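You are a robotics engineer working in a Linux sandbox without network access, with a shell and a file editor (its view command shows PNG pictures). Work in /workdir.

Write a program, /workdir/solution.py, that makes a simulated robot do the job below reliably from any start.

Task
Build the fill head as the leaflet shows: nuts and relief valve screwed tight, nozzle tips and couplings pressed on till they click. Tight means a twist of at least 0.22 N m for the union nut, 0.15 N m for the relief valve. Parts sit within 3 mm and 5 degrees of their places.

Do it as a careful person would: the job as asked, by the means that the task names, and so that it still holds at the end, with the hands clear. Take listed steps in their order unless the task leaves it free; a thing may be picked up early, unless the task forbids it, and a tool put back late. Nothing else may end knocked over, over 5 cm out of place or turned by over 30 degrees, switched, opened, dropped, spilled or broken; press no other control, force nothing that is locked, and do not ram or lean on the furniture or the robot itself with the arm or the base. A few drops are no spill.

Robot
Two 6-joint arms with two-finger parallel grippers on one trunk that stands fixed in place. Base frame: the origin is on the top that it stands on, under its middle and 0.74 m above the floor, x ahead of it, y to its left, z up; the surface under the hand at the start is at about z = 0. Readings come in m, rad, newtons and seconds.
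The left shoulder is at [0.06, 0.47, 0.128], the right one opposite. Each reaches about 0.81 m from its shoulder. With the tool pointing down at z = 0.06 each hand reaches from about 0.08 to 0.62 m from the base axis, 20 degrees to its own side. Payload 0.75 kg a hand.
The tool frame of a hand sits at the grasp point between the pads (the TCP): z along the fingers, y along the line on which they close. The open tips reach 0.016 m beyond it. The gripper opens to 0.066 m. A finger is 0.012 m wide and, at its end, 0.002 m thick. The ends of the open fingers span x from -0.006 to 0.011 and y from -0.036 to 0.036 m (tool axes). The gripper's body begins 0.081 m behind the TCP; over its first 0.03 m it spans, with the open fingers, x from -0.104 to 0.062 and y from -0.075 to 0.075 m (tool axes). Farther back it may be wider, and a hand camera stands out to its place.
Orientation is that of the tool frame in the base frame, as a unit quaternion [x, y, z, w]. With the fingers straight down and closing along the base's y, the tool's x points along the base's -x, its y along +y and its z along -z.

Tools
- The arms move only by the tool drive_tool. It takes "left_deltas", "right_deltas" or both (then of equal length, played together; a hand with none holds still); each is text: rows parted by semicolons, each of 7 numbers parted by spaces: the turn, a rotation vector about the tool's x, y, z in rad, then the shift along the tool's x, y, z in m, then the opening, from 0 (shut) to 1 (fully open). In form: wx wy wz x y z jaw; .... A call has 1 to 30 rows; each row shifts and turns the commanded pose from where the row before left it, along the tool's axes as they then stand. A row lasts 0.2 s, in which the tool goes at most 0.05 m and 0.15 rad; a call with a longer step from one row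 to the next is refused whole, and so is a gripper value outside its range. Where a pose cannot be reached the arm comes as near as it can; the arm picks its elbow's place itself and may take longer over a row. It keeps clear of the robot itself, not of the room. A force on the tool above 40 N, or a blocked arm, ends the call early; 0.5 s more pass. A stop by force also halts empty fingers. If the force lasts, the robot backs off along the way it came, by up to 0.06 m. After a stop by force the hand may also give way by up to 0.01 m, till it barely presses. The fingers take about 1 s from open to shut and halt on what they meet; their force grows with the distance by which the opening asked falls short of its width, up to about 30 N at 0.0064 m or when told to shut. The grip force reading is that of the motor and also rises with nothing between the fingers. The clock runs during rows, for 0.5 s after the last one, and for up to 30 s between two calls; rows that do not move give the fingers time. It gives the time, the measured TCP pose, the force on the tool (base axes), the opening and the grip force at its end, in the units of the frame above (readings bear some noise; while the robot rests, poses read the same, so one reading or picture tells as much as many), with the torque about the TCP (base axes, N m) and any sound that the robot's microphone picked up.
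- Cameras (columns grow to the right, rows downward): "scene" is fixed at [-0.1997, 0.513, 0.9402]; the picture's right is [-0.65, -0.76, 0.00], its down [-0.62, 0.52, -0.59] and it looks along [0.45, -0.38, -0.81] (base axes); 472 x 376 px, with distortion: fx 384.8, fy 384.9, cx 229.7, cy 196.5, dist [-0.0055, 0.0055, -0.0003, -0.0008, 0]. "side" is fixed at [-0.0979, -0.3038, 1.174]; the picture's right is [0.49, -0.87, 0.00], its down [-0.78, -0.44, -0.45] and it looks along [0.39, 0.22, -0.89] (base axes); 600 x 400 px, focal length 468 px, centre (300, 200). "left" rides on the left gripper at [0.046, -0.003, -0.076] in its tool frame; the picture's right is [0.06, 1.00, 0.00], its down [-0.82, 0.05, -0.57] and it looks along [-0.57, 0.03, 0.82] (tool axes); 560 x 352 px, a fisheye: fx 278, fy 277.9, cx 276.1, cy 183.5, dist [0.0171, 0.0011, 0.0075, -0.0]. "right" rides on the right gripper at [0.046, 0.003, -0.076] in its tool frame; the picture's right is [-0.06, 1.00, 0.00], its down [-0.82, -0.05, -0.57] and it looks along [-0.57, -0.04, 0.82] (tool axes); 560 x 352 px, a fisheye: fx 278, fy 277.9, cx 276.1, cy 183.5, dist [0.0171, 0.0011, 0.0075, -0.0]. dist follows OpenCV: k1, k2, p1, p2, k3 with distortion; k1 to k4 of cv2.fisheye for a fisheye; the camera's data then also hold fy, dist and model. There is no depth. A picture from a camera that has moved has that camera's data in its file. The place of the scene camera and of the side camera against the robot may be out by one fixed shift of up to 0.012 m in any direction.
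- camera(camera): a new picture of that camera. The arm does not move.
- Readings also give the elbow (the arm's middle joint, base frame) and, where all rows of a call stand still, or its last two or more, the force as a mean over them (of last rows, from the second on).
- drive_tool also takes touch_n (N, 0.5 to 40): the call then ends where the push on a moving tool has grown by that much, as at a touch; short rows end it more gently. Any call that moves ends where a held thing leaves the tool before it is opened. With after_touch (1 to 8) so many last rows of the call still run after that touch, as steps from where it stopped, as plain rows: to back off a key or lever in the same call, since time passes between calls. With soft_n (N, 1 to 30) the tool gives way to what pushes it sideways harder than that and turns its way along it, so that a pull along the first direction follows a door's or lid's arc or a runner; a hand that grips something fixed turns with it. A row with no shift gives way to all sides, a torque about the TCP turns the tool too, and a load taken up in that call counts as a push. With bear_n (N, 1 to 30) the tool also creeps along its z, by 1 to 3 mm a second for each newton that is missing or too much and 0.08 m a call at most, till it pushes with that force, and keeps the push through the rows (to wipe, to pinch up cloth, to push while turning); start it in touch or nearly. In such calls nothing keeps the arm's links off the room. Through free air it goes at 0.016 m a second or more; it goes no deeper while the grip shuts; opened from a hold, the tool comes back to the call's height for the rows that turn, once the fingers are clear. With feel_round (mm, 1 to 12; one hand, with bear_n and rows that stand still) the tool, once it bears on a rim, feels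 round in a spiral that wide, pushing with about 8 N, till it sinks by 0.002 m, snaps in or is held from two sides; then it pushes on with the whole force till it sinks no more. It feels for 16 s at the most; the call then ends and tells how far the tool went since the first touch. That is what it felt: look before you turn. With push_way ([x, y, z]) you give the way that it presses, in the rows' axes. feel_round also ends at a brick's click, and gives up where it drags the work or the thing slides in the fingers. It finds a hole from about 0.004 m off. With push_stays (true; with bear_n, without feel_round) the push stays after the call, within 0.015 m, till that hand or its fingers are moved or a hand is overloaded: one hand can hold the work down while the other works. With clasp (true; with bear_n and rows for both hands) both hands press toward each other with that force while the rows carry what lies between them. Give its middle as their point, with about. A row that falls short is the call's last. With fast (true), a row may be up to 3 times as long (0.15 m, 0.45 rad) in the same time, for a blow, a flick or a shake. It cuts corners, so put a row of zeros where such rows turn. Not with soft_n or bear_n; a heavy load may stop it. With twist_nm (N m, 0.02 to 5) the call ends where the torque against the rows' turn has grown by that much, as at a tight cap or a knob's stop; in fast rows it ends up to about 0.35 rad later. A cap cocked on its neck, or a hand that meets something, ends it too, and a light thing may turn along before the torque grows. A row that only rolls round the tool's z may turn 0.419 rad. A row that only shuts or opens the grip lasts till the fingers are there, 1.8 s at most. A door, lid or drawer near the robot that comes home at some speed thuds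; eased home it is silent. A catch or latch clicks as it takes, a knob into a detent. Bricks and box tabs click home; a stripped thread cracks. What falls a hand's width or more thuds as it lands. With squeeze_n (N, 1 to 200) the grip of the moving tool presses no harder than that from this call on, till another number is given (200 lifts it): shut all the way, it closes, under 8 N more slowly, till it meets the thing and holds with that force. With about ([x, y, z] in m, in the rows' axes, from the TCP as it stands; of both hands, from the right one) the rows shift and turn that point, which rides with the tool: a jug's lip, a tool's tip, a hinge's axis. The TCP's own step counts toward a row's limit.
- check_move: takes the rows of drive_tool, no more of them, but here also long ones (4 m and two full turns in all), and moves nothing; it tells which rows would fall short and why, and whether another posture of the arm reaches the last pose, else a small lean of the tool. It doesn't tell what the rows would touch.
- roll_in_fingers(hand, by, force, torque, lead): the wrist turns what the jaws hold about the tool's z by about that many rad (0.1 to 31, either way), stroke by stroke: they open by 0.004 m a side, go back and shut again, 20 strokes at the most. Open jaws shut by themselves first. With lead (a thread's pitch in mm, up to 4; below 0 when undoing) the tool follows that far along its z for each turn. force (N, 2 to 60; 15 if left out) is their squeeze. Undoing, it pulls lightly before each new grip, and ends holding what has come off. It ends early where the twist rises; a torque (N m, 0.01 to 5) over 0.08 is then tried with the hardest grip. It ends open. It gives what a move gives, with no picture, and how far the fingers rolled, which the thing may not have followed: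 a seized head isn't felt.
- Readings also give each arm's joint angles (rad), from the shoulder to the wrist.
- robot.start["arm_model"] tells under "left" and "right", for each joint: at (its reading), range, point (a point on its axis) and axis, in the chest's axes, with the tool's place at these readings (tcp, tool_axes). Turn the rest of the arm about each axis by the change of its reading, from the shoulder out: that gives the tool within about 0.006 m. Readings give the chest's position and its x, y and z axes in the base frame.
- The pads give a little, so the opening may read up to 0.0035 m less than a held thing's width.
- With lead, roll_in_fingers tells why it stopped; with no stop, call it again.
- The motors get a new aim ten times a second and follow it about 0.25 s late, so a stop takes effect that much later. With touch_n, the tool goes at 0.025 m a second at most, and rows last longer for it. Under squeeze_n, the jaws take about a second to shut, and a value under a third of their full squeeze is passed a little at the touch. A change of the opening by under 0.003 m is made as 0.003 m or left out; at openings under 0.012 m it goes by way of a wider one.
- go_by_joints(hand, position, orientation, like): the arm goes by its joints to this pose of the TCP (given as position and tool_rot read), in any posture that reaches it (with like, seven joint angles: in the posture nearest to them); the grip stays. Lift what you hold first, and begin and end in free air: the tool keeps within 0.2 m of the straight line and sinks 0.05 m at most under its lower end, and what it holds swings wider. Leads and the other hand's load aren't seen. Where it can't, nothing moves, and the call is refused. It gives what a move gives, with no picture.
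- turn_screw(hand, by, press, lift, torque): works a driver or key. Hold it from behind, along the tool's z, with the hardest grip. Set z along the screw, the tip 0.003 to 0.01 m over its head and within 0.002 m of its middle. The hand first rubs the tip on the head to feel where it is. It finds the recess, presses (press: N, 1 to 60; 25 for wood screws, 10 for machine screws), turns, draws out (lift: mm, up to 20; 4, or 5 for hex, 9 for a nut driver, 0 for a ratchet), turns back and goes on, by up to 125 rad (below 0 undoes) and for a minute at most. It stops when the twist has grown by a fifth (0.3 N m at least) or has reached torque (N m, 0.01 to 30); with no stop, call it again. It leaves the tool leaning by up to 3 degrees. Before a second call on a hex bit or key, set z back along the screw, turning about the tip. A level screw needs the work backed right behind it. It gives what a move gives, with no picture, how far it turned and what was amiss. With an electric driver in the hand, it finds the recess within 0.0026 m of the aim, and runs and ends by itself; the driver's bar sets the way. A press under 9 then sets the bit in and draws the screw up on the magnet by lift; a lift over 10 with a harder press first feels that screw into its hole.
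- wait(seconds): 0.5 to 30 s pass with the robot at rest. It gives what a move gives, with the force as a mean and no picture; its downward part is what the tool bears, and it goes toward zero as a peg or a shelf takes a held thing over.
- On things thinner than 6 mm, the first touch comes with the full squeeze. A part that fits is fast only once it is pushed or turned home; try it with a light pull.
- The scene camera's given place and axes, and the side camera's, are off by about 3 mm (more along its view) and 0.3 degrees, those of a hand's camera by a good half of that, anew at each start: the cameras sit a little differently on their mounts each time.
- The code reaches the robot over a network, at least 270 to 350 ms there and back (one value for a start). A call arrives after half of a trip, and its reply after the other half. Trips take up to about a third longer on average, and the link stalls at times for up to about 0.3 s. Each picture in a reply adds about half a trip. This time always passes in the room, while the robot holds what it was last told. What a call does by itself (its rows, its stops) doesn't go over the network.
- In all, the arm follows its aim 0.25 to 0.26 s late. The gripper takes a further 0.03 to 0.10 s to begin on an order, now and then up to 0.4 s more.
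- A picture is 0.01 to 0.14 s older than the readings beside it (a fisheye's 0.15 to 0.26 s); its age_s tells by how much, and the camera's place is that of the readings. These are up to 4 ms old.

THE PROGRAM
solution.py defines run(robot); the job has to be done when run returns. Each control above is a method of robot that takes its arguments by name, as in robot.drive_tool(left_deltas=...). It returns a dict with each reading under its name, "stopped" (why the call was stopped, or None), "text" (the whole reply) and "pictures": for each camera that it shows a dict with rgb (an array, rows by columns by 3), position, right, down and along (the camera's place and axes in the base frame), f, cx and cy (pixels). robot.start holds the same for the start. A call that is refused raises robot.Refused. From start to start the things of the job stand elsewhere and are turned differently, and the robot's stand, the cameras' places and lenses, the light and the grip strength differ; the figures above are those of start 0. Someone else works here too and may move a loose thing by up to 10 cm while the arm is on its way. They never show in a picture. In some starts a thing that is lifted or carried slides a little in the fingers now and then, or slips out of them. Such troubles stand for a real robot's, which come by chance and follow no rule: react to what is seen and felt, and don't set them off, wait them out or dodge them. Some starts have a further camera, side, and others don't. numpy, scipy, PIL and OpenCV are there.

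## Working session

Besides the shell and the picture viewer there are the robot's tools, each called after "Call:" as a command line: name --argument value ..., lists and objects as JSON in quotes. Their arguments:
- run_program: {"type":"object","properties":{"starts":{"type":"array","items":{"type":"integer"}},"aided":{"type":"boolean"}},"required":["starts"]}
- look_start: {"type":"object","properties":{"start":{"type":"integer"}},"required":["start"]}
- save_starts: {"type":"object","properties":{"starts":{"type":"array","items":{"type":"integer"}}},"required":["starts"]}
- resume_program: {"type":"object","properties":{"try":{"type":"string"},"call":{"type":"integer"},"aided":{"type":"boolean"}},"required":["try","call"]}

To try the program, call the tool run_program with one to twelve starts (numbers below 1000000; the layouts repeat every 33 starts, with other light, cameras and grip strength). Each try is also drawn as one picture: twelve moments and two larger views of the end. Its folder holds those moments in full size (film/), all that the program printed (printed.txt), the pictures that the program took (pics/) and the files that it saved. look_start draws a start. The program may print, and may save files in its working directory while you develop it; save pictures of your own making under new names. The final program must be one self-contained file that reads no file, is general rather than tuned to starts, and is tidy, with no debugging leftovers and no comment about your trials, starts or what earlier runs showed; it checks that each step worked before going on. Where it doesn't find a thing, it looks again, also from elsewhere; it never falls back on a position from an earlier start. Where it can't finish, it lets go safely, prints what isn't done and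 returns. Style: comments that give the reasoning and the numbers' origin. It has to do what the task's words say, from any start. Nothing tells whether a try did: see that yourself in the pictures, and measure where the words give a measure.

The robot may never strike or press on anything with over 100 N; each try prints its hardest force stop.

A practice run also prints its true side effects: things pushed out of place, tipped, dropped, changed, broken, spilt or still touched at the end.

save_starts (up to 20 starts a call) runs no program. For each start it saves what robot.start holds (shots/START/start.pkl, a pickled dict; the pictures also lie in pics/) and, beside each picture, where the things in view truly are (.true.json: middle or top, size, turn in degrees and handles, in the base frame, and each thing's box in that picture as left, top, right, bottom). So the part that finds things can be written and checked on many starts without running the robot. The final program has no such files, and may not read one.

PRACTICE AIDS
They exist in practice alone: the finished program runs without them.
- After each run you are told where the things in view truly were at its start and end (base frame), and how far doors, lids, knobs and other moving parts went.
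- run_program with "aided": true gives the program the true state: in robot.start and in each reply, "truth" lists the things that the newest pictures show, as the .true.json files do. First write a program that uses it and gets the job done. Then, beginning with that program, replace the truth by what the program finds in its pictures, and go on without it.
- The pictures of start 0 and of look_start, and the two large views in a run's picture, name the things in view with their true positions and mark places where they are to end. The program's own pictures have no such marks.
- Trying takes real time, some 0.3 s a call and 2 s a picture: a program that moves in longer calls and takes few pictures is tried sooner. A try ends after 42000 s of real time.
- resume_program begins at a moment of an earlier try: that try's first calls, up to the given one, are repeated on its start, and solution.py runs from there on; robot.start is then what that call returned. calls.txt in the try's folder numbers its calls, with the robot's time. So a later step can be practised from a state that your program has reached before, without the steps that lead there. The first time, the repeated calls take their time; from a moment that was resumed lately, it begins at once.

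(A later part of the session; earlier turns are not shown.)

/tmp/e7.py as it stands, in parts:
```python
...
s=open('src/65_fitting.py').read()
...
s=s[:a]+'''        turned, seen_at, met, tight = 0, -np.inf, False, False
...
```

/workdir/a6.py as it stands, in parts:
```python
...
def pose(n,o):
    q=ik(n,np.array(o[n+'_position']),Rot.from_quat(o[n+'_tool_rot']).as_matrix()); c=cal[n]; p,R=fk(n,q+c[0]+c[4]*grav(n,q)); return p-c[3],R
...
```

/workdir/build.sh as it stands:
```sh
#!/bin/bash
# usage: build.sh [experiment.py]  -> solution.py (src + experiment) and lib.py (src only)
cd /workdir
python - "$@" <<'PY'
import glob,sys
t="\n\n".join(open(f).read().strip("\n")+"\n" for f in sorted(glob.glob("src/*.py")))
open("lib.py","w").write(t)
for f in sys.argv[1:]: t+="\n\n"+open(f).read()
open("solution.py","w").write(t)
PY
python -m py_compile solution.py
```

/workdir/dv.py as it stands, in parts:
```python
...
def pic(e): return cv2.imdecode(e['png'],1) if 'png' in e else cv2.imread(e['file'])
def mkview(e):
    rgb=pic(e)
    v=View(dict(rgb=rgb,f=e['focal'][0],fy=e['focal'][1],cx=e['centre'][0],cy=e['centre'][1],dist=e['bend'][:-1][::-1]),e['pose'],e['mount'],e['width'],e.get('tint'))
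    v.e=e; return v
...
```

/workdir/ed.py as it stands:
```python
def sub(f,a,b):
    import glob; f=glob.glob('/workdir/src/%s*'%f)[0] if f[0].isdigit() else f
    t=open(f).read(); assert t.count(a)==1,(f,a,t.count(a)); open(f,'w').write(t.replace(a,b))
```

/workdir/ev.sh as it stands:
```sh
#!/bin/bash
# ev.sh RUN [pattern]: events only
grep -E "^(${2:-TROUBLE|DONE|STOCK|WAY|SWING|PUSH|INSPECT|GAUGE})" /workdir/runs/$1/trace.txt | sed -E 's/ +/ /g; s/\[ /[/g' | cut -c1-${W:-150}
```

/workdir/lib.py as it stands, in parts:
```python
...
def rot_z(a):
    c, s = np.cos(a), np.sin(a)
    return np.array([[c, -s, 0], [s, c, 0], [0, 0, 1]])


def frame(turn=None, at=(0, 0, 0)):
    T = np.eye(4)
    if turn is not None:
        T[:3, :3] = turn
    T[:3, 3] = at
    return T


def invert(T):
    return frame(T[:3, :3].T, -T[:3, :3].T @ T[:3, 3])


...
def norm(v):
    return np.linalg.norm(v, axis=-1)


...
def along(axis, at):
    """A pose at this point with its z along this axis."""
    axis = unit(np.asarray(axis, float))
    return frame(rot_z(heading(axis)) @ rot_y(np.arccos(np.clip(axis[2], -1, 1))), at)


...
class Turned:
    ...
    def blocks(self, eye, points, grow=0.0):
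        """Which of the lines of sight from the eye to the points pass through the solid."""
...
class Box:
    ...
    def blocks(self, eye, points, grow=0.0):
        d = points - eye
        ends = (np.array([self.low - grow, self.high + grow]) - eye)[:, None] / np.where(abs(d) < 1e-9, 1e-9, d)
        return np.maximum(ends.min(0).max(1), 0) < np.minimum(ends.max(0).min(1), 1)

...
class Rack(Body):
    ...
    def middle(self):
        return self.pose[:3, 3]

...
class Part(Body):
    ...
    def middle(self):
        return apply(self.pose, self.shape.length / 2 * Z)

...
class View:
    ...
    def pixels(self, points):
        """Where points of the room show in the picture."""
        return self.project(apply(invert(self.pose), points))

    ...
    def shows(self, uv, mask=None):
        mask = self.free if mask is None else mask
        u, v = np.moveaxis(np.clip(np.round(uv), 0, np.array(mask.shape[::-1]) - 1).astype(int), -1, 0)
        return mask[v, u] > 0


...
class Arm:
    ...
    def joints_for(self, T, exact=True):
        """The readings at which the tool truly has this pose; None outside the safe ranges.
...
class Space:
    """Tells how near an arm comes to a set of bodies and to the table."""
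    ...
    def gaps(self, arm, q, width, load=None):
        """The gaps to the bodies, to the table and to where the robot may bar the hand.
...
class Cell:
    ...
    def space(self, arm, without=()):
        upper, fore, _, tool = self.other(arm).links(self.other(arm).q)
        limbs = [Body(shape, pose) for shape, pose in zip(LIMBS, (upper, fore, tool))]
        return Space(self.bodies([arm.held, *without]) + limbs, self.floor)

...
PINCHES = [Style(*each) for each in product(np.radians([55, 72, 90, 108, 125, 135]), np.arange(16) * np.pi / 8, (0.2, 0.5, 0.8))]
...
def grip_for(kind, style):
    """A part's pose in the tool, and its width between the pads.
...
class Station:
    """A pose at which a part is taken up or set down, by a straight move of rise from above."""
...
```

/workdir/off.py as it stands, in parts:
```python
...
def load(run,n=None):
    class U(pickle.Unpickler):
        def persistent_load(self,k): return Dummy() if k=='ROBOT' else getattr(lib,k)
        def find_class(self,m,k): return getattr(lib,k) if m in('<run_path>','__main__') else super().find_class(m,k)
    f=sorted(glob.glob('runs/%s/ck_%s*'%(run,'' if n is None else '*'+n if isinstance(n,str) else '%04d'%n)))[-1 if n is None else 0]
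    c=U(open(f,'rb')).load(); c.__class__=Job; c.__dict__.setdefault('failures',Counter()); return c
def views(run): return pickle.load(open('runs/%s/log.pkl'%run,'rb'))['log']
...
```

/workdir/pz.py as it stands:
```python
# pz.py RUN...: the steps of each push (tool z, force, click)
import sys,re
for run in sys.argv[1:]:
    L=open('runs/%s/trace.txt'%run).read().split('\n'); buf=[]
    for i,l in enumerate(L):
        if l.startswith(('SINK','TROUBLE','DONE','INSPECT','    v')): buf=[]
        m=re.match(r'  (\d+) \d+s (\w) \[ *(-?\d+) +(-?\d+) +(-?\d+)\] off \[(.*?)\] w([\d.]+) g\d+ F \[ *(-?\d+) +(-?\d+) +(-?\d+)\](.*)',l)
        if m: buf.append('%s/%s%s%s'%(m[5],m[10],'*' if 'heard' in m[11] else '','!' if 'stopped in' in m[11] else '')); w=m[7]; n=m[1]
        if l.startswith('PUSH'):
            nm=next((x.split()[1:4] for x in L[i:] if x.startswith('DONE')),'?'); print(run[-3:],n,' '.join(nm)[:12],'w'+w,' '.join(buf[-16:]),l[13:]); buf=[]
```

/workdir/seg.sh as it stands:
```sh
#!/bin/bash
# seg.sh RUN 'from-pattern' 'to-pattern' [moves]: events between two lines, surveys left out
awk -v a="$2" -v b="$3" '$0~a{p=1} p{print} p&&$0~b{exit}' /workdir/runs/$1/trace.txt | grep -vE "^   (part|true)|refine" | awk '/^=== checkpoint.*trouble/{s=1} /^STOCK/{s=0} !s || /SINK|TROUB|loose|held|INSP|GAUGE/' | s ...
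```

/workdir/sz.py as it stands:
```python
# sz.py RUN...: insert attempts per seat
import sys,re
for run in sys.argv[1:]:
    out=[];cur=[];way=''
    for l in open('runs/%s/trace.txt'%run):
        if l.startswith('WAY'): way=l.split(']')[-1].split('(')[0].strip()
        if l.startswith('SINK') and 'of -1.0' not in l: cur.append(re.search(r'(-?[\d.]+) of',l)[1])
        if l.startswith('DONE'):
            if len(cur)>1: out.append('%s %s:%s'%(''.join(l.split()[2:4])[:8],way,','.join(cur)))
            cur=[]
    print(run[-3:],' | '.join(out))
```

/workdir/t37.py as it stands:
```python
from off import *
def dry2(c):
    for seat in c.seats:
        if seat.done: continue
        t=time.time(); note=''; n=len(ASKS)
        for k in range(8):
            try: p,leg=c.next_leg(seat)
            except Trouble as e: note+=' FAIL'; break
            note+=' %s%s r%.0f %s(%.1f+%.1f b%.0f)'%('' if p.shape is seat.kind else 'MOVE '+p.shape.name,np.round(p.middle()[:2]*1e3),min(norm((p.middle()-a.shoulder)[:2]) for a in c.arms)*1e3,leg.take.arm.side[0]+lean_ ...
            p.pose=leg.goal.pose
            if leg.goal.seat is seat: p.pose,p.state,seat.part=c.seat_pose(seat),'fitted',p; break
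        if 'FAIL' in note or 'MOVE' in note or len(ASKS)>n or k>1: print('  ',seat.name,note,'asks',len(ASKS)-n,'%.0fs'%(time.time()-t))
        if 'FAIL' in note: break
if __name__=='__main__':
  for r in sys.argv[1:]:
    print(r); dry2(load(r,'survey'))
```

Call:
run_program --starts '[52,55,23,24,25,26,27,28]'

```text
start 52: the program ran to its end; ended at 3093 s after 1500 calls; force stops 0; side effects: none; picture: runs/045_start52/film.png
truly, at the start (base frame, m): fill tube middle [0.427, 0.231, 0.066], turned -71.0 degrees; can bell middle [0.559, -0.38, 0.015], turned 109.0 degrees; fill tube middle [0.441, 0.189, 0.066], turned -71.0 degrees; can bell middle [0.358, -0.444, 0.015], turned 130.0 degrees; fill tube middle [0.456, 0.146, 0.066], turned -71.0 degrees; can bell middle [0.203, -0.172, 0.015], turned 33.0 degrees; fill tube middle [0.47, 0.103, 0.066], turned -71.0 degrees; can bell middle [0.227, -0.418, 0.015], turned -138.0 degrees; union nut middle [0.163, -0.085, 0.009], turned 49.0 degrees; nozzle tip middle [0.27, -0.511, 0.009], turned 1.0 degrees; union nut middle [0.247, 0.226, 0.009], turned -93.0 degrees; nozzle tip middle [0.386, -0.536, 0.009], turned 110.0 degrees; union nut middle [0.121, 0.359, 0.009], turned -110.0 degrees; nozzle tip middle [0.404, -0.192, 0.009], turned -45.0 degrees; union nut middle [0.312, 0.352, 0.009], turned -145.0 degrees; nozzle tip middle [0.227, -0.521, 0.009], turned 171.0 degrees
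truly, at the end (base frame, m): fill tube middle [0.332, 0.025, 0.102], turned -96.0 degrees; can bell middle [0.332, 0.025, 0.081], turned 165.0 degrees; fill tube middle [0.332, -0.045, 0.102], turned -149.0 degrees; can bell middle [0.332, -0.045, 0.081], turned -165.0 degrees; fill tube middle [0.332, -0.115, 0.102], turned -141.0 degrees; can bell middle [0.333, -0.185, 0.081], turned -53.0 degrees; fill tube middle [0.332, -0.185, 0.102], turned 174.0 degrees; can bell middle [0.332, -0.115, 0.081], turned -106.0 degrees; union nut middle [0.332, -0.185, 0.057], turned 151.0 degrees; nozzle tip middle [0.332, -0.115, 0.16], turned 152.0 degrees; union nut middle [0.332, -0.115, 0.057], turned -4.0 degrees; nozzle tip middle [0.332, 0.025, 0.16], turned -127.0 degrees; union nut middle [0.332, 0.025, 0.057], turned 0.0 degrees; nozzle tip middle [0.332, -0.185, 0.16], turned 52.0 degrees; union nut middle [0.332, -0.045, 0.057], turned 68.0 degrees; nozzle tip middle [0.332, -0.045, 0.16], turned 85.0 degrees
union nut 2: the union nut is not where it was
The fill head is complete.

start 55: the program ran to its end; ended at 3925 s after 1941 calls; force stops 0; side effects: none; picture: runs/045_start55/film.png
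truly, at the start (base frame, m): fill tube middle [0.326, 0.395, 0.066], turned -92.0 degrees; can bell middle [0.54, -0.4, 0.015], turned 113.0 degrees; fill tube middle [0.324, 0.35, 0.066], turned -92.0 degrees; can bell middle [0.42, -0.362, 0.015], turned 9.0 degrees; fill tube middle [0.322, 0.305, 0.066], turned -92.0 degrees; can bell middle [0.441, 0.116, 0.015], turned 166.0 degrees; fill tube middle [0.32, 0.26, 0.066], turned -92.0 degrees; can bell middle [0.115, -0.321, 0.015], turned 36.0 degrees; union nut middle [0.463, 0.219, 0.009], turned 151.0 degrees; nozzle tip middle [0.331, -0.278, 0.009], turned 100.0 degrees; union nut middle [0.202, 0.061, 0.009], turned 136.0 degrees; nozzle tip middle [0.433, -0.101, 0.009], turned -14.0 degrees; union nut middle [0.422, 0.378, 0.009], turned -104.0 degrees; nozzle tip middle [0.377, -0.226, 0.009], turned -36.0 degrees; union nut middle [0.268, 0.469, 0.009], turned -1.0 degrees; nozzle tip middle [0.317, -0.44, 0.009], turned 151.0 degrees
truly, at the end (base frame, m): fill tube middle [0.332, 0.125, 0.102], turned -136.0 degrees; can bell middle [0.332, 0.126, 0.081], turned -155.0 degrees; fill tube middle [0.332, 0.055, 0.102], turned -129.0 degrees; can bell middle [0.332, -0.015, 0.081], turned 57.0 degrees; fill tube middle [0.332, -0.015, 0.102], turned -145.0 degrees; can bell middle [0.332, -0.086, 0.081], turned -76.0 degrees; fill tube middle [0.332, -0.085, 0.102], turned -146.0 degrees; can bell middle [0.332, 0.056, 0.081], turned -108.0 degrees; union nut middle [0.332, -0.015, 0.057], turned 148.0 degrees; nozzle tip middle [0.332, 0.056, 0.16], turned 22.0 degrees; union nut middle [0.332, -0.085, 0.057], turned 114.0 degrees; nozzle tip middle [0.332, -0.015, 0.16], turned -7.0 degrees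; union nut middle [0.332, 0.055, 0.057], turned 133.0 degrees; nozzle tip middle [0.332, -0.085, 0.16], turned 58.0 degrees; union nut middle [0.332, 0.125, 0.057], turned 176.0 degrees; nozzle tip middle [0.332, 0.125, 0.16], turned 22.0 degrees
black coupling on BEER: there is no coupling that a hand can bring
black coupling on BEER: there is no coupling that a hand can bring
black coupling on BEER: there is no coupling that a hand can bring
black coupling on BEER: there is no coupling that a hand can bring
black coupling on BEER: there is no coupling that a hand can bring
black coupling on BEER: there is no coupling that a hand can bring
black coupling on BEER: there is no coupling that a hand can bring
black coupling on BEER: there is no coupling that a hand can bring
Not done: black coupling on BEER

start 23: the program ran to its end; ended at 3015 s after 1475 calls; force stops 3, the hardest at 40 N; side effects: none; picture: runs/045_start23/film.png
truly, at the start (base frame, m): fill tube middle [0.204, 0.293, 0.066], turned -103.0 degrees; can bell middle [0.18, -0.348, 0.015], turned -37.0 degrees; fill tube middle [0.194, 0.249, 0.066], turned -103.0 degrees; can bell middle [0.101, -0.203, 0.015], turned -106.0 degrees; fill tube middle [0.184, 0.205, 0.066], turned -103.0 degrees; can bell middle [0.392, -0.161, 0.015], turned -121.0 degrees; fill tube middle [0.173, 0.162, 0.066], turned -103.0 degrees; can bell middle [0.319, -0.348, 0.015], turned -67.0 degrees; union nut middle [0.388, 0.011, 0.009], turned 83.0 degrees; nozzle tip middle [0.403, -0.526, 0.009], turned 178.0 degrees; union nut middle [-0.029, 0.287, 0.009], turned -74.0 degrees; nozzle tip middle [0.254, -0.315, 0.009], turned -100.0 degrees; union nut middle [0.389, 0.225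, 0.009], turned -120.0 degrees; nozzle tip middle [0.389, -0.383, 0.009], turned 38.0 degrees; union nut middle [0.096, 0.063, 0.009], turned -157.0 degrees; nozzle tip middle [0.358, -0.236, 0.009], turned 116.0 degrees
truly, at the end (base frame, m): fill tube middle [0.232, 0.025, 0.102], turned -109.0 degrees; can bell middle [0.232, -0.045, 0.081], turned -24.0 degrees; fill tube middle [0.232, -0.045, 0.102], turned -95.0 degrees; can bell middle [0.233, -0.185, 0.081], turned -134.0 degrees; fill tube middle [0.232, -0.115, 0.102], turned -155.0 degrees; can bell middle [0.232, -0.115, 0.081], turned -105.0 degrees; fill tube middle [0.232, -0.185, 0.102], turned -109.0 degrees; can bell middle [0.232, 0.026, 0.081], turned -22.0 degrees; union nut middle [0.232, -0.185, 0.057], turned 107.0 degrees; nozzle tip middle [0.232, 0.025, 0.16], turned -78.0 degrees; union nut middle [0.232, 0.025, 0.057], turned -118.0 degrees; nozzle tip middle [0.232, -0.185, 0.16], turned 164.0 degrees; union nut middle [0.232, -0.045, 0.057], turned -45.0 degrees; nozzle tip middle [0.232, -0.045, 0.16], turned 149.0 degrees; union nut middle [0.232, -0.115, 0.057], turned -97.0 degrees; nozzle tip middle [0.232, -0.115, 0.16], turned 128.0 degrees
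union nut 3: the union nut is not where it was
nozzle tip 2: the nozzle tip 2 is stuck above its seat
The fill head is complete.

start 24: the program ran to its end; ended at 2593 s after 1181 calls; force stops 1, the hardest at 40 N; side effects: none; picture: runs/045_start24/film.png
truly, at the start (base frame, m): fill tube middle [0.372, 0.282, 0.066], turned -115.0 degrees; can bell middle [0.466, -0.209, 0.015], turned -93.0 degrees; fill tube middle [0.353, 0.242, 0.066], turned -115.0 degrees; can bell middle [0.536, -0.375, 0.015], turned -89.0 degrees; fill tube middle [0.334, 0.201, 0.066], turned -115.0 degrees; can bell middle [0.18, -0.281, 0.015], turned -18.0 degrees; fill tube middle [0.315, 0.16, 0.066], turned -115.0 degrees; can bell middle [0.257, -0.5, 0.015], turned -173.0 degrees; union nut middle [0.43, 0.04, 0.009], turned -48.0 degrees; nozzle tip middle [0.29, -0.299, 0.009], turned 56.0 degrees; union nut middle [0.488, -0.03, 0.009], turned 27.0 degrees; nozzle tip middle [0.397, -0.352, 0.009], turned -113.0 degrees; union nut middle [0.094, 0.112, 0.009], turned 14.0 degrees; nozzle tip middle [0.344, -0.322, 0.009], turned 107.0 degrees; union nut middle [0.175, 0.157, 0.009], turned -9.0 degrees; nozzle tip middle [0.436, -0.297, 0.009], turned 178.0 degrees
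truly, at the end (base frame, m): fill tube middle [0.332, 0.025, 0.102], turned -141.0 degrees; can bell middle [0.331, -0.184, 0.081], turned -87.0 degrees; fill tube middle [0.332, -0.046, 0.102], turned -139.0 degrees; can bell middle [0.332, -0.046, 0.081], turned -44.0 degrees; fill tube middle [0.332, -0.115, 0.102], turned 91.0 degrees; can bell middle [0.332, -0.115, 0.081], turned -14.0 degrees; fill tube middle [0.332, -0.185, 0.102], turned -160.0 degrees; can bell middle [0.332, 0.025, 0.081], turned -107.0 degrees; union nut middle [0.332, -0.115, 0.057], turned -143.0 degrees; nozzle tip middle [0.332, -0.115, 0.16], turned 127.0 degrees; union nut middle [0.332, -0.185, 0.057], turned 15.0 degrees; nozzle tip middle [0.332, 0.025, 0.16], turned -37.0 degrees; union nut middle [0.332, 0.025, 0.057], turned 125.0 degrees; nozzle tip middle [0.332, -0.046, 0.16], turned -97.0 degrees; union nut middle [0.332, -0.045, 0.057], turned -84.0 degrees; nozzle tip middle [0.332, -0.185, 0.16], turned -14.0 degrees
nozzle tip 3: the nozzle tip 3 is stuck above its seat
The fill head is complete.

start 25: the program ran to its end; ended at 2664 s after 1356 calls; force stops 1, the hardest at 41 N; side effects: none; picture: runs/045_start25/film.png
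truly, at the start (base frame, m): fill tube middle [0.323, 0.324, 0.066], turned -125.0 degrees; can bell middle [0.295, 0.047, 0.015], turned 41.0 degrees; fill tube middle [0.296, 0.288, 0.066], turned -125.0 degrees; can bell middle [0.486, -0.303, 0.015], turned 49.0 degrees; fill tube middle [0.27, 0.251, 0.066], turned -125.0 degrees; can bell middle [0.37, -0.349, 0.015], turned 78.0 degrees; fill tube middle [0.244, 0.214, 0.066], turned -125.0 degrees; can bell middle [0.152, -0.339, 0.015], turned -9.0 degrees; union nut middle [0.111, -0.077, 0.009], turned 158.0 degrees; nozzle tip middle [0.262, -0.448, 0.009], turned 170.0 degrees; union nut middle [0.159, 0.369, 0.009], turned -74.0 degrees; nozzle tip middle [0.445, -0.411, 0.009], turned -109.0 degrees; union nut middle [0.122, 0.015, 0.009], turned 9.0 degrees; nozzle tip middle [0.121, -0.263, 0.009], turned 63.0 degrees; union nut middle [0.082, 0.131, 0.009], turned -77.0 degrees; nozzle tip middle [0.346, -0.278, 0.009], turned 151.0 degrees
truly, at the end (base frame, m): fill tube middle [0.232, 0.075, 0.102], turned -164.0 degrees; can bell middle [0.231, -0.135, 0.081], turned 100.0 degrees; fill tube middle [0.232, 0.005, 0.102], turned -150.0 degrees; can bell middle [0.232, 0.075, 0.081], turned 95.0 degrees; fill tube middle [0.232, -0.065, 0.102], turned -155.0 degrees; can bell middle [0.232, 0.005, 0.081], turned 116.0 degrees; fill tube middle [0.232, -0.135, 0.102], turned -175.0 degrees; can bell middle [0.232, -0.065, 0.081], turned 1.0 degrees; union nut middle [0.232, -0.065, 0.057], turned 105.0 degrees; nozzle tip middle [0.232, 0.005, 0.16], turned -63.0 degrees; union nut middle [0.232, 0.075, 0.057], turned -4.0 degrees; nozzle tip middle [0.232, 0.075, 0.16], turned -55.0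 degrees; union nut middle [0.232, -0.135, 0.057], turned 27.0 degrees; nozzle tip middle [0.232, -0.135, 0.16], turned 64.0 degrees; union nut middle [0.232, 0.005, 0.057], turned 147.0 degrees; nozzle tip middle [0.232, -0.065, 0.16], turned 60.0 degrees
The fill head is complete.

start 26: the program ran to its end; ended at 2566 s after 1294 calls; force stops 0; side effects: none; picture: runs/045_start26/film.png
truly, at the start (base frame, m): fill tube middle [0.375, 0.366, 0.066], turned -97.0 degrees; can bell middle [0.172, 0.0, 0.015], turned -106.0 degrees; fill tube middle [0.37, 0.322, 0.066], turned -97.0 degrees; can bell middle [0.094, -0.32, 0.015], turned 36.0 degrees; fill tube middle [0.364, 0.277, 0.066], turned -97.0 degrees; can bell middle [0.339, -0.332, 0.015], turned 84.0 degrees; fill tube middle [0.359, 0.232, 0.066], turned -97.0 degrees; can bell middle [0.331, -0.181, 0.015], turned 4.0 degrees; union nut middle [0.411, 0.114, 0.009], turned 88.0 degrees; nozzle tip middle [0.376, -0.024, 0.009], turned 163.0 degrees; union nut middle [0.377, 0.474, 0.009], turned 17.0 degrees; nozzle tip middle [0.467, -0.094, 0.009], turned -47.0 degrees; union nut middle [0.218, 0.326, 0.009], turned -69.0 degrees; nozzle tip middle [0.358, -0.267, 0.009], turned -30.0 degrees; union nut middle [0.26, 0.441, 0.009], turned 2.0 degrees; nozzle tip middle [0.468, -0.044, 0.009], turned -14.0 degrees
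truly, at the end (base frame, m): fill tube middle [0.282, 0.175, 0.102], turned -127.0 degrees; can bell middle [0.282, -0.035, 0.081], turned 7.0 degrees; fill tube middle [0.282, 0.105, 0.102], turned -142.0 degrees; can bell middle [0.282, 0.175, 0.081], turned 76.0 degrees; fill tube middle [0.282, 0.035, 0.102], turned -140.0 degrees; can bell middle [0.282, 0.104, 0.081], turned 163.0 degrees; fill tube middle [0.282, -0.035, 0.102], turned -148.0 degrees; can bell middle [0.282, 0.035, 0.081], turned 14.0 degrees; union nut middle [0.282, -0.035, 0.057], turned 163.0 degrees; nozzle tip middle [0.281, -0.035, 0.16], turned 36.0 degrees; union nut middle [0.282, 0.175, 0.057], turned -80.0 degrees; nozzle tip middle [0.282, 0.105, 0.16], turned -94.0 degrees; union nut middle [0.282, 0.035, 0.057], turned -136.0 degrees; nozzle tip middle [0.282, 0.175, 0.16], turned -76.0 degrees; union nut middle [0.282, 0.105, 0.057], turned -112.0 degrees; nozzle tip middle [0.282, 0.035, 0.16], turned -94.0 degrees
nozzle tip 2: the nozzle tip 2 is stuck above its seat
The fill head is complete.

start 27: the program ran to its end; ended at 4049 s after 1913 calls; force stops 3, the hardest at 40 N; side effects: none; picture: runs/045_start27/film.png
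truly, at the start (base frame, m): fill tube middle [0.331, 0.414, 0.066], turned -88.0 degrees; can bell middle [0.354, -0.312, 0.015], turned 4.0 degrees; fill tube middle [0.332, 0.369, 0.066], turned -88.0 degrees; can bell middle [0.159, -0.307, 0.015], turned 1.0 degrees; fill tube middle [0.334, 0.324, 0.066], turned -88.0 degrees; can bell middle [0.485, -0.355, 0.015], turned -64.0 degrees; fill tube middle [0.336, 0.279, 0.066], turned -88.0 degrees; can bell middle [0.366, -0.485, 0.015], turned -138.0 degrees; union nut middle [0.147, 0.071, 0.009], turned 31.0 degrees; nozzle tip middle [0.249, -0.414, 0.009], turned 8.0 degrees; union nut middle [0.322, 0.486, 0.009], turned -56.0 degrees; nozzle tip middle [0.265, -0.201, 0.009], turned 36.0 degrees; union nut middle [0.345, 0.202, 0.009], turned -132.0 degrees; nozzle tip middle [0.281, -0.323, 0.009], turned 61.0 degrees; union nut middle [0.171, 0.271, 0.009], turned -27.0 degrees; nozzle tip middle [0.373, -0.006, 0.009], turned -27.0 degrees
truly, at the end (base frame, m): fill tube middle [0.282, 0.125, 0.102], turned -138.0 degrees; can bell middle [0.281, -0.085, 0.081], turned 43.0 degrees; fill tube middle [0.282, 0.055, 0.102], turned -156.0 degrees; can bell middle [0.282, -0.014, 0.081], turned -78.0 degrees; fill tube middle [0.282, -0.015, 0.102], turned -90.0 degrees; can bell middle [0.282, 0.055, 0.081], turned 24.0 degrees; fill tube middle [0.282, -0.085, 0.102], turned -157.0 degrees; can bell middle [0.282, 0.125, 0.081], turned -27.0 degrees; union nut middle [0.282, -0.085, 0.057], turned 13.0 degrees; nozzle tip middle [0.282, 0.125, 0.16], turned -28.0 degrees; union nut middle [0.282, 0.125, 0.057], turned -122.0 degrees; nozzle tip middle [0.282, -0.085, 0.16], turned 111.0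 degrees; union nut middle [0.282, -0.015, 0.057], turned -14.0 degrees; nozzle tip middle [0.282, 0.055, 0.16], turned -89.0 degrees; union nut middle [0.282, 0.055, 0.057], turned -30.0 degrees; nozzle tip middle [0.282, -0.015, 0.16], turned -169.0 degrees
relief valve: the relief valve is not where it was
union nut 1: the union nut has slipped out of the fingers
can bell 3: the can bell is not where it was
can bell 2: out of the right arm's reach
nozzle tip 3: the nozzle tip has slipped out of the fingers
grey coupling on GAS: the coupling has slipped out of the fingers
The fill head is complete.

start 28: the program ran to its end; ended at 3257 s after 1663 calls; force stops 2, the hardest at 41 N; side effects: none; picture: runs/045_start28/film.png
truly, at the start (base frame, m): fill tube middle [0.381, 0.471, 0.066], turned -99.0 degrees; can bell middle [0.118, -0.326, 0.015], turned -89.0 degrees; fill tube middle [0.375, 0.426, 0.066], turned -99.0 degrees; can bell middle [0.422, -0.079, 0.015], turned -54.0 degrees; fill tube middle [0.368, 0.382, 0.066], turned -99.0 degrees; can bell middle [0.362, 0.028, 0.015], turned -67.0 degrees; fill tube middle [0.361, 0.337, 0.066], turned -99.0 degrees; can bell middle [0.424, -0.268, 0.015], turned 153.0 degrees; union nut middle [0.399, 0.135, 0.009], turned 4.0 degrees; nozzle tip middle [0.235, -0.148, 0.009], turned 58.0 degrees; union nut middle [0.398, 0.216, 0.009], turned -158.0 degrees; nozzle tip middle [0.113, -0.007, 0.009], turned -92.0 degrees; union nut middle [0.122, 0.309, 0.009], turned 41.0 degrees; nozzle tip middle [0.229, -0.402, 0.009], turned 15.0 degrees; union nut middle [0.095, 0.233, 0.009], turned -124.0 degrees; nozzle tip middle [0.243, -0.303, 0.009], turned 133.0 degrees
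truly, at the end (base frame, m): fill tube middle [0.282, 0.175, 0.102], turned -156.0 degrees; can bell middle [0.282, 0.175, 0.081], turned -62.0 degrees; fill tube middle [0.282, 0.105, 0.102], turned -149.0 degrees; can bell middle [0.281, 0.036, 0.081], turned -37.0 degrees; fill tube middle [0.282, 0.035, 0.102], turned -167.0 degrees; can bell middle [0.282, -0.034, 0.081], turned -16.0 degrees; fill tube middle [0.282, -0.035, 0.102], turned -153.0 degrees; can bell middle [0.282, 0.106, 0.081], turned 8.0 degrees; union nut middle [0.282, -0.035, 0.057], turned 83.0 degrees; nozzle tip middle [0.282, -0.035, 0.16], turned -47.0 degrees; union nut middle [0.282, 0.035, 0.057], turned -78.0 degrees; nozzle tip middle [0.282, 0.035, 0.16], turned 11.0 degrees; union nut middle [0.282, 0.175, 0.057], turned 147.0 degrees; nozzle tip middle [0.282, 0.175, 0.16], turned -111.0 degrees; union nut middle [0.282, 0.105, 0.057], turned -117.0 degrees; nozzle tip middle [0.282, 0.105, 0.16], turned -105.0 degrees
can bell 4: the can bell is not where it was
nozzle tip 2: the nozzle tip 2 is stuck above its seat
The fill head is complete.
```

```bash
cd /workdir; rm -rf runs/*/pics; ./ev.sh 045_start55 'WAY rem|WAY bl|WAY rel|TROUB' | head -14; grep -A20 -m1 ^STOCK runs/045_start55/trace.txt | grep -E "STOCK|coupl"; python pz.py 045_start{23,24,26,28} | cut -c1-170; for s in 52 55 23 24 25 26 27 28; do echo -n "$s: "; grep -B1 -E "^GAUGE (noz|grey|black)" runs/045_start$s/trace.txt | grep -v "^--" | paste - - | sed -E 's/.* sh([0-9.]+) .*GAUGE (.).*\[.* ([-0-9.]+) *\] ax.*/\2 \3(\1)/' | tr '\n' ' '; echo; done
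```

```text
WAY removal coupling [380. 18. 12.] None
WAY relief valve [151. -110. 13.] r-62(1.0+1.7)
WAY removal coupling [380. 18. 12.] None
WAY removal coupling [380. 18. 12.] None
WAY removal coupling [380. 18. 12.] None
WAY removal coupling [380. 18. 12.] None
WAY removal coupling [380. 18. 12.] None
WAY removal coupling [380. 18. 12.] None
WAY removal coupling [380. 18. 12.] None
WAY removal coupling [380. 18. 12.] None
WAY removal coupling [380. 18. 12.] None
WAY removal coupling [380. 18. 12.] None
WAY removal coupling [380. 18. 12.] None
WAY removal coupling [380. 18. 12.] None
STOCK 105 235s cpu 28 mem 266 views 14..48 missing [] rack 1 leaflet 2
   part coupling [ 456. -491.   12.] tilt 96 shade 1.50
   part coupling [380.  18.  12.] tilt 95 shade 0.43
t23 988 nozzle tip 4 w16.7 176/10 176/14 175/18 172/15* 170/32 169/32 168/32 168/2 True
t23 1011 nozzle tip 4 w12.7 197/5 200/5 199/3 196/4 197/5 197/4 192/4 186/7 184/20 183/28 183/30 183/34 183/40 183/4! 185/-2 True
t23 1088 nozzle tip 3 w16.4 175/10 173/17 169/14* 169/28 169/31 167/34 166/32 166/0 True
t23 1161 nozzle tip 2 w16.9 177/5 176/15 175/19 173/16 171/20* 170/29 168/28 168/-3 True
t23 1185 nozzle tip 2 w11.3 198/4 200/4 196/4 199/4 198/2 198/4 193/4 189/4 185/2 184/14 183/26 183/27 183/33 183/36 183/3! 186/5! True
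t23 1265 nozzle tip 1 w16.0 179/1 178/4 177/8 175/21 170/27* 168/32 163/29 163/4 True
t23 1364 grey couplin w23.7 73/13 72/15 72/22 71/19 68/24* 68/27 68/30 68/-15 True
t23 1443 black coupli w23.2 78/9 78/12 77/14 77/18 76/21 73/21* 73/24 73/28 72/-4 True
t23 1467 black coupli w12.3 120/3 120/3 121/4 119/2 118/-1 107/4 104/4 98/11 98/20 98/18 98/24 98/29 98/32 98/38 98/3! 98/-2 True
t24 838 nozzle tip 4 w16.6 174/10 172/13 169/18* 169/28 167/27 166/27 166/8 True
t24 859 nozzle tip 4 w12.0 198/4 198/3 198/4 198/4 192/5 186/5 184/15 183/23 183/27 182/29 182/32 182/32 188/1! True
t24 909 nozzle tip 3 w15.6 175/13 175/16 175/19 174/17 173/22 171/23 168/27 161/27* 161/10 True
t24 928 nozzle tip 3 w12.0 199/3 196/3 197/4 192/3 185/6 183/20 183/20 182/23 182/31 182/35 184/0! True
t24 986 nozzle tip 2 w15.6 177/-2 176/9 174/3 173/19 172/23 172/24 171/27 169/25 163/24* 163/10 True
t24 1031 nozzle tip 1 w15.6 176/8 175/18 175/13 175/22 172/21 170/27 168/27 160/27* 159/13 True
t24 1097 grey couplin w23.2 75/9 75/10 74/17 74/19 73/18 73/20 70/18 68/26* 66/28 64/26 64/4 True
t24 1152 black coupli w23.8 76/11 76/9 75/14 75/15 75/19 74/22 70/26* 68/24 67/26 67/0 True
t24 1173 black coupli w11.8 119/3 123/4 121/4 103/4 97/12 97/20 97/20 97/25 97/25 96/28 96/34 97/0! 97/-2 True
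t26 950 nozzle tip 4 w15.7 177/-1 177/8 176/7 174/18 173/16 173/23 173/27 171/27 170/24 160/27* 159/12 True
t26 970 nozzle tip 4 w11.0 198/4 192/4 189/-2 186/5 184/17 184/19 184/20 184/25 183/31 183/25 183/29 187/5! True
t26 1045 nozzle tip 3 w16.6 177/-4 177/2 176/4 174/9 168/25* 164/23 164/2 True
t26 1069 nozzle tip 3 w11.9 198/0 198/3 199/4 198/5 198/4 192/5 187/4 183/13 183/19 183/22 183/23 183/22 183/30 182/29 182/31 188/4! True
t26 1120 nozzle tip 2 w16.6 174/7 173/10 170/15* 169/23 168/29 167/28 163/26 164/3 True
t26 1142 nozzle tip 2 w12.2 197/2 199/4 198/5 197/5 199/5 193/3 186/3 183/20 182/21 182/29 182/32 182/35 182/35 188/0! True
t26 1193 nozzle tip 1 w16.7 174/8 174/15 173/19 173/20 170/17* 168/25 165/28 165/0 True
t26 1245 grey couplin w23.4 76/8 75/9 74/16 74/20 70/17* 70/28 70/28 69/5 True
t26 1288 black coupli w23.2 73/12 73/15 73/16 73/16 72/19 72/23 68/18* 67/30 66/31 66/2 True
t28 1160 nozzle tip 4 w16.4 178/-2 178/6 176/4 175/8 171/11* 170/24 169/28 169/-1 True
t28 1186 nozzle tip 4 w10.8 197/3 199/4 198/2 199/5 199/4 192/4 188/2 184/16 184/19 184/17 183/18 183/20 183/28 183/32 183/28 186/4! True
t28 1253 nozzle tip 3 w15.8 175/3 175/3 174/9 173/8 172/16 172/21 167/27* 161/28 161/9 True
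t28 1275 nozzle tip 3 w11.8 197/4 197/5 199/4 194/5 187/0 185/9 183/18 183/16 183/23 183/26 183/26 183/28 183/34 189/3! True
t28 1338 nozzle tip 2 w16.8 174/16 173/18 173/19 173/20 172/25 168/29* 163/27 163/7 True
t28 1367 nozzle tip 2 w10.4 198/5 197/4 198/0 199/4 199/6 193/4 186/4 183/19 183/27 183/25 183/32 183/29 183/30 183/33 183/38 199/-2! True
t28 1430 nozzle tip 1 w17.0 174/20 172/18 170/19* 170/24 168/27 167/28 166/27 166/1 True
t28 1449 nozzle tip 1 w12.4 199/5 192/4 185/4 183/21 183/26 183/28 183/33 182/33 182/35 182/1! 186/0! True
t28 1583 grey couplin w23.4 75/10 74/14 73/17 73/21 69/24* 69/28 68/27 68/5 True
t28 1632 black coupli w23.8 75/14 75/17 74/21 73/20 70/21* 70/26 68/27 68/10 True
t28 1655 black coupli w12.0 121/0 120/2 118/3 121/4 122/4 122/3 102/4 97/14 97/25 97/28 97/30 97/35 97/36 97/2! 97/-2 True
52: n 2.1(1.00) n 0.8(1.00) n 0.9(1.00) n 1.7(1.00) n 1.3(1.00) n 0.7(1.00) g 0.7(0.86) b 0.6(0.83) 
55: n 1.9(1.00) n 1.9(0.95) n 1.1(1.00) n 1.2(1.00) n 0.8(1.00) g 0.4(0.86) 
23: n 2.5(0.97) n 1.5(0.97) n 1.1(0.97) n 1.7(0.97) n 2.1(1.00) n 1.1(1.00) n 1.3(1.00) g 0.5(0.84) b 1.5(0.86) b 0.1(0.64) 
24: n 1.5(1.00) n 0.8(1.00) n 2.1(1.00) n 2.1(1.00) n 0.8(1.00) n 1.5(1.00) n 0.7(1.00) g 0.5(0.85) b 2.3(0.88) b 0.7(0.85) 
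25: n 1.9(1.00) n 2.(1.00) n 1.3(1.00) n 1.6(1.00) n 0.9(1.00) n 1.2(0.98) g 0.8(0.86) b 1.5(0.82) b 0.6(0.69) 
26: n 2.1(1.00) n 1.8(1.00) n 1.7(1.00) n 0.9(1.00) n 1.9(1.00) n 2.3(1.00) n 1.3(1.00) n 1.4(1.00) g 0.7(0.79) b 1.1(0.80) 
27: n 1.7(1.00) n 1.6(1.00) n 1.1(0.99) n 0.7(1.00) n 1.8(1.00) n 1.7(1.00) n 1.6(1.00) n 1.6(1.00) g 0.4(0.87) b 0.9(0.68) 
28: n 2.3(1.00) n 1.6(1.00) n 1.6(1.00) n 1.6(1.00) n 1.7(1.00) n 2.1(1.00) n 1.2(1.00) n 2.(1.00) n 1.(1.00) g 0.2(0.83) b 1.8(0.84) b 0.2(0.86) 
```

```bash
cd /workdir && cat > t38.py <<'E'
from off import *
c=load('045_start55','survey'); p=min(c.parts,key=lambda p:norm(p.middle()-[.38,.018,.01])); print(p.pose, c.manifold[:3,3])
L=views('045_start55'); ims=[]
sc=[]
for i,e in enumerate(L[:50]):
    v=mkview(e); uv=v.pixels(p.middle()[None])[0]
    if v.shows(uv[None])[0] and not any(b.blocks(v.pose[:3,3],p.middle()[None])[0] for b in c.plate): sc.append((norm(v.pose[:3,3]-p.middle()),i,uv))
for d,i,uv in sorted(sc,key=lambda s:s[0])[:6]:
    im=pic(L[i]); im=cv2.copyMakeBorder(im,70,70,70,70,0); u,w=uv.astype(int)+70; ims.append(cv2.resize(im[w-55:w+55,u-55:u+55,::-1],None,fx=3,fy=3,interpolation=cv2.INTER_CUBIC))
cv2.imwrite('v/p.png',np.vstack([np.hstack(ims[:3]),np.hstack(ims[3:6])]))
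E
python t38.py
```

```text
[[ 0.    1.   -0.03  0.38]
 [ 0.09 -0.03 -1.    0.04]
 [-1.    0.   -0.09  0.01]
 [ 0.    0.    0.    1.  ]] [0.31 0.02 0.  ]
```

View /workdir/v/p.png

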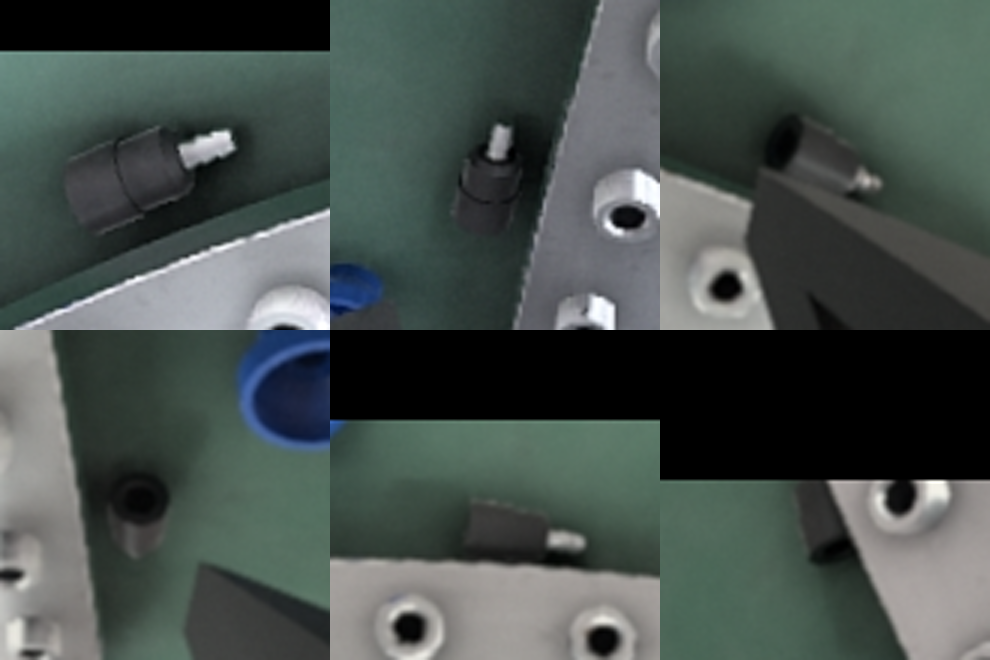

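```bash
cd /workdir && cat > t39.py <<'E'
from off import *
c=load('045_start55','survey'); p=min(c.parts,key=lambda p:norm(p.middle()-[.38,.018,.01]))
print(c.manifold[:3,3]*1e3,p.middle()*1e3,c.leaflet[0].pose[:3,3])
bodies=c.bodies([p]); st=Station(c,Space(bodies),p.shape,p.pose,c.RISE)
for arm in c.arms:
  for style in PINCHES:
    if abs(np.sin(style.skew))<.99 or style.share!=.5: continue
    grip,width=grip_for(p.shape,style); axis=along(p.pose[:3,2],p.pose[:3,3])
    for spin in (0,np.pi):
        tool=axis@frame(rot_z(spin))@invert(grip)
        if tool[2,2]>-.8: continue
        q=arm.joints_for(tool,False)
        print(arm.side,np.degrees(style[:2]),tool[:3,2],tool[:3,0],'w%.0f'%(width*1e3),None if q is None else (q,st.space.gaps(arm,q,width+.005)*1e3, [type(b.shape).__name__+str(np.round(b.pose[:2,3],2)) for b in bodies if Space([b]).gaps(arm,q,width+.005)[0]<.004]))
E
python t39.py
```

```text
[311.26  21.87   0.  ] [380.31  18.45  11.58] [ 0.54 -0.05  0.  ]
left [55. 90.] [-0.57  0.09 -0.82] [ 0.82  0.03 -0.57] w48 None
left [ 55. 270.] [ 0.58  0.05 -0.82] [-0.82  0.07 -0.57] w48 (array([-1.15,  0.69,  1.35,  0.67,  1.02, -1.38]), array([ -9.88,   6.5 , 316.68]), ['Box[0.31 0.02]', 'Box[0.31 0.02]', 'Turned[0.33 0.06]', 'Turned[ 0.33 -0.01]', 'Turned[0.28 0.02]'])
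left [72. 90.] [-0.31  0.09 -0.95] [ 0.95  0.   -0.31] w48 None
left [ 72. 270.] [ 0.31  0.07 -0.95] [-0.95  0.05 -0.31] w48 (array([-1.06,  0.75,  1.15,  0.31,  1.18, -1.06]), array([ -7.33,   7.12, 334.58]), ['Box[0.31 0.02]', 'Turned[0.33 0.06]', 'Turned[ 0.33 -0.01]'])
left [90. 90.] [ 0.    0.09 -1.  ] [ 1.   -0.03 -0.  ] w48 (array([-0.97,  0.88,  0.87,  0.02,  1.47,  2.27]), array([ -2.6 ,   8.45, 349.51]), ['Box[0.31 0.02]'])
left [ 90. 270.] [ 0.    0.09 -1.  ] [-1.    0.03  0.  ] w48 (array([-0.96,  0.9 ,  0.83,  0.02,  1.49, -0.86]), array([ -0.3 ,   8.45, 353.83]), ['Box[0.31 0.02]'])
left [108.  90.] [ 0.31  0.07 -0.95] [ 0.95 -0.05  0.31] w48 (array([-1.07,  0.74,  1.17,  0.31,  1.17,  2.06]), array([ -7.55,   7.18, 329.02]), ['Box[0.31 0.02]', 'Box[0.31 0.02]', 'Turned[0.33 0.06]', 'Turned[ 0.33 -0.01]'])
left [108. 270.] [-0.31  0.09 -0.95] [-0.95 -0.    0.31] w48 None
left [125.  90.] [ 0.58  0.05 -0.82] [ 0.82 -0.07  0.57] w48 (array([-1.16,  0.69,  1.37,  0.68,  1.01,  1.74]), array([-10.41,   6.62, 308.45]), ['Box[0.31 0.02]', 'Box[0.31 0.02]', 'Turned[0.33 0.06]', 'Turned[ 0.33 -0.01]'])
left [125. 270.] [-0.57  0.09 -0.82] [-0.82 -0.03  0.57] w48 None
right [55. 90.] [-0.57  0.09 -0.82] [ 0.82  0.03 -0.57] w48 None
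right [ 55. 270.] [ 0.58  0.05 -0.82] [-0.82  0.07 -0.57] w48 (array([ 1.17,  0.73,  1.28, -0.69,  0.94,  1.62]), array([ -9.88,   6.5 , 336.93]), ['Box[0.31 0.02]', 'Box[0.31 0.02]', 'Turned[0.33 0.06]', 'Turned[ 0.33 -0.01]', 'Turned[0.28 0.02]'])
right [72. 90.] [-0.31  0.09 -0.95] [ 0.95  0.   -0.31] w48 None
right [ 72. 270.] [ 0.31  0.07 -0.95] [-0.95  0.05 -0.31] w48 (array([ 1.07,  0.77,  1.11, -0.28,  1.06,  1.26]), array([ -7.33,   7.12, 350.16]), ['Box[0.31 0.02]', 'Turned[0.33 0.06]', 'Turned[ 0.33 -0.01]'])
right [90. 90.] [ 0.    0.09 -1.  ] [ 1.   -0.03 -0.  ] w48 (array([ 0.98,  0.88,  0.86,  0.04,  1.33, -2.11]), array([ -2.6 ,   8.45, 362.32]), ['Box[0.31 0.02]'])
right [ 90. 270.] [ 0.    0.09 -1.  ] [-1.    0.03  0.  ] w48 (array([0.97, 0.9 , 0.83, 0.04, 1.35, 1.02]), array([ -0.3 ,   8.45, 366.17]), ['Box[0.31 0.02]'])
right [108.  90.] [ 0.31  0.07 -0.95] [ 0.95 -0.05  0.31] w48 (array([ 1.08,  0.76,  1.14, -0.29,  1.05, -1.87]), array([ -7.55,   7.18, 346.62]), ['Box[0.31 0.02]', 'Box[0.31 0.02]', 'Turned[0.33 0.06]', 'Turned[ 0.33 -0.01]'])
right [108. 270.] [-0.31  0.09 -0.95] [-0.95 -0.    0.31] w48 None
right [125.  90.] [ 0.58  0.05 -0.82] [ 0.82 -0.07  0.57] w48 (array([ 1.18,  0.73,  1.29, -0.7 ,  0.93, -1.5 ]), array([-10.41,   6.62, 334.06]), ['Box[0.31 0.02]', 'Box[0.31 0.02]', 'Turned[0.33 0.06]', 'Turned[ 0.33 -0.01]'])
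right [125. 270.] [-0.57  0.09 -0.82] [-0.82 -0.03  0.57] w48 None
```

```bash
cd /workdir && cat > e4.py <<'E'
from ed import sub
sub('55','np.radians([55, 72, 90, 108, 125, 135])','np.radians(np.arange(54, 136, 9))')
E
PYTHONPATH=. python e4.py; ./build.sh; python t37.py 045_start55 | head -3; grep -E "^TROUBLE" runs/045_start*/trace.txt | grep -v "no coupling" | sed -E 's/runs\///; s/\/trace.txt:TROUBLE//' | cut -c1-150; W=140 ./seg.sh 045_start27 'DONE can bell 3' 'DONE can bell 2' m | head -40; python sz.py 045_start{52,55,23,24,25,26,27,28}
```

```text
045_start55
   relief valve  MOVE coupling[380.  18.] r554 r99/270/0.5(3.9+1.3 b99) [ 151. -110.] r371 r-62(1.0+1.7 b99) asks 0 1s
   union nut 1  [268. 469.] r209 l-25(1.3+1.2 b43) asks 34 1s
045_start23 the union nut is not where it was < sight_loose take bring step assemble
045_start23 the nozzle tip 2 is stuck above its seat < step assemble run run <module>
045_start24 the nozzle tip 3 is stuck above its seat < step assemble run run <module>
045_start26 the nozzle tip 2 is stuck above its seat < step assemble run run <module>
045_start27 the relief valve is not where it was < sight_loose take bring step assemble
045_start27 the union nut has slipped out of the fingers < check_load send follow travel go_to
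045_start27 the can bell is not where it was < sight_loose take bring step assemble
045_start27 out of the right arm's reach < go_to insert fit bring step
045_start27 the nozzle tip has slipped out of the fingers < check_load send follow push fit
045_start27 the coupling has slipped out of the fingers < check_load send follow travel go_to
045_start28 the can bell is not where it was < sight_loose take bring step assemble
045_start28 the nozzle tip 2 is stuck above its seat < step assemble run run <module>
045_start52 the union nut is not where it was < sight_loose take bring step assemble
DONE can bell 3 1083 2460s cpu 130 mem 283
=== checkpoint 1083 can bell 3
WAY can bell 2 [489. -355. 16.] r-12(0.2+0.5)
 1084 2465s r [493 -354 77] off [1.5 0.4 0.5] w61.8 g0 F [2 1 3] 
 v262 M n0 sh0.00 q0.00 d [0. 0. 0.] ax [0. 0. 0.]
 v262 fit_of n162 sh1.00 q0.94 d [1. 0.1 0.2] ax [-0.5 0.2 0. ]
 1086 2467s r [491 -355 41] off [-0.7 -0.4 0.5] w61.8 g0 F [3 1 3] 
 1087 2469s r [490 -354 41] off [-1.2 0.3 0.2] w61.8 g0 F [2 1 4] 
 1088 2471s r [492 -355 40] off [0.4 -0.1 -0.3] w61.8 g0 F [3 1 4] 
 1089 2472s r [492 -355 37] off [0.5 -0.6 0.2] w61.8 g0 F [3 1 4] 
 1090 2474s r [492 -356 35] off [0.5 -1.1 -1.2] w50.2 g34 F [0 0 5] 
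 1091 2476s r [491 -356 75] off [-0.7 -1.1 -1.7] w50.2 g33 F [-1 0 -6] 
 v263 held n156 q0.87/0.87 pad [-0.4 0. 0.3] lean -1.6 
TROUBLE out of the right arm's reach < go_to insert fit bring step
 v264 held n148 q0.79/0.79 
SINK can bell 0.0 of -1.0 F12
STOCK 1176 2671s cpu 147 mem 283 views 266..301 missing [] rack 1 leaflet 2
WAY can bell 2 [140. 2. 15.] l0(0.1+0.1)
 1177 2685s l [140 -3 76] off [-0.1 -1.2 1. ] w62.1 g0 F [0 -1 3] 
 v302 M n42 sh0.65 q0.64 d [0.5 0.3 0.7] ax [-0.1 -0.1 -0. ]
 v302 fit_of n158 sh0.98 q0.90 d [0.2 0.1 0.1] ax [0.2 -0.2 0. ]
 1179 2688s l [139 -2 39] off [-1. -0.5 0.3] w62.1 g0 F [0 -2 3] 
 1180 2690s l [141 -2 39] off [0.9 -0.7 -0.4] w62.1 g0 F [-1 0 4] 
 1181 2691s l [140 -2 40] off [0.2 -0.3 1.5] w62.1 g0 F [1 -2 5] 
 1182 2693s l [140 -1 34] off [-0. 0.3 -0.5] w62.1 g0 F [0 -1 3] 
 1183 2694s l [140 -1 33] off [-0.3 0.5 -1.7] w50.7 g33 F [0 0 7] 
 1184 2697s l [140 -1 73] off [-0.1 0.5 -1.9] w50.7 g33 F [0 0 -5] 
 v303 held n145 q0.80/0.80 pad [0. 0. -0.1] lean 0.3 
 1186 2701s l [289 52 204] off [1.2 0.8 -3.1] w50.7 g32 F [7 -13 3] 
 1187 2702s l [289 52 197] off [1.6 0.4 -0. ] w50.7 g32 F [7 -12 4] 
 v304 M n59 sh0.97 q0.87 d [-0.4 -0.5 -0.3] ax [-0. 0. -0.]
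 v304 held n141 q0.77/0.77 
 1189 2705s l [287 51 196] off [-0.8 -0.1 -0.4] w50.7 g33 F [6 -13 2] 
 1190 2706s l [288 51 198] off [0.1 0.1 1.2] w50.7 g33 F [6 -13 3] 
 v305 M n71 sh0.90 q0.82 d [0.1 0. -0.2] ax [-0. -0. -0.]
 v305 held n140 q0.77/0.77 
 1192 2709s l [288 51 193] off [0.2 0.2 2.3] w50.7 g33 F [6 -12 3] 
 1193 2710s l [288 52 186] off [-0.1 1.1 0.5] w50.7 g33 F [7 -13 2] 
 1194 2711s l [288 52 179] off [-0.1 0.9 0.3] w50.7 g33 F [6 -11 4] 
 1195 2713s l [288 52 173] off [0.1 0.4 1.9] w50.7 g33 F [6 -12 2] 
t52 valve169 r-62:5.1,-0.4 | tube4 r-45:11.6,11.4,11.6,11.4,11.3,11.0,-0.1 | bell1 r-12:81.8,1.1 | tip3 r0:11.1,6.0
t55 nut2 l-25:5.4,2.0 | bell2 r25:81.6,80.8,81.7,78.6,0.4
t23 tube2 l-12:8.8,0.8 | coupling r0:15.2,7.2
t24 coupling r0:15.3,8.3
t25 tube4 l-37:10.7,0.4
t26 valve194 r-52:4.8,5.0,-0.4 | coupling r-12:13.9,6.6
t27 bell3 r12:79.8,-0.2
t28 valve203 r62:6.2,-0.8 | coupling r0:11.0,14.9,10.8,6.6
```

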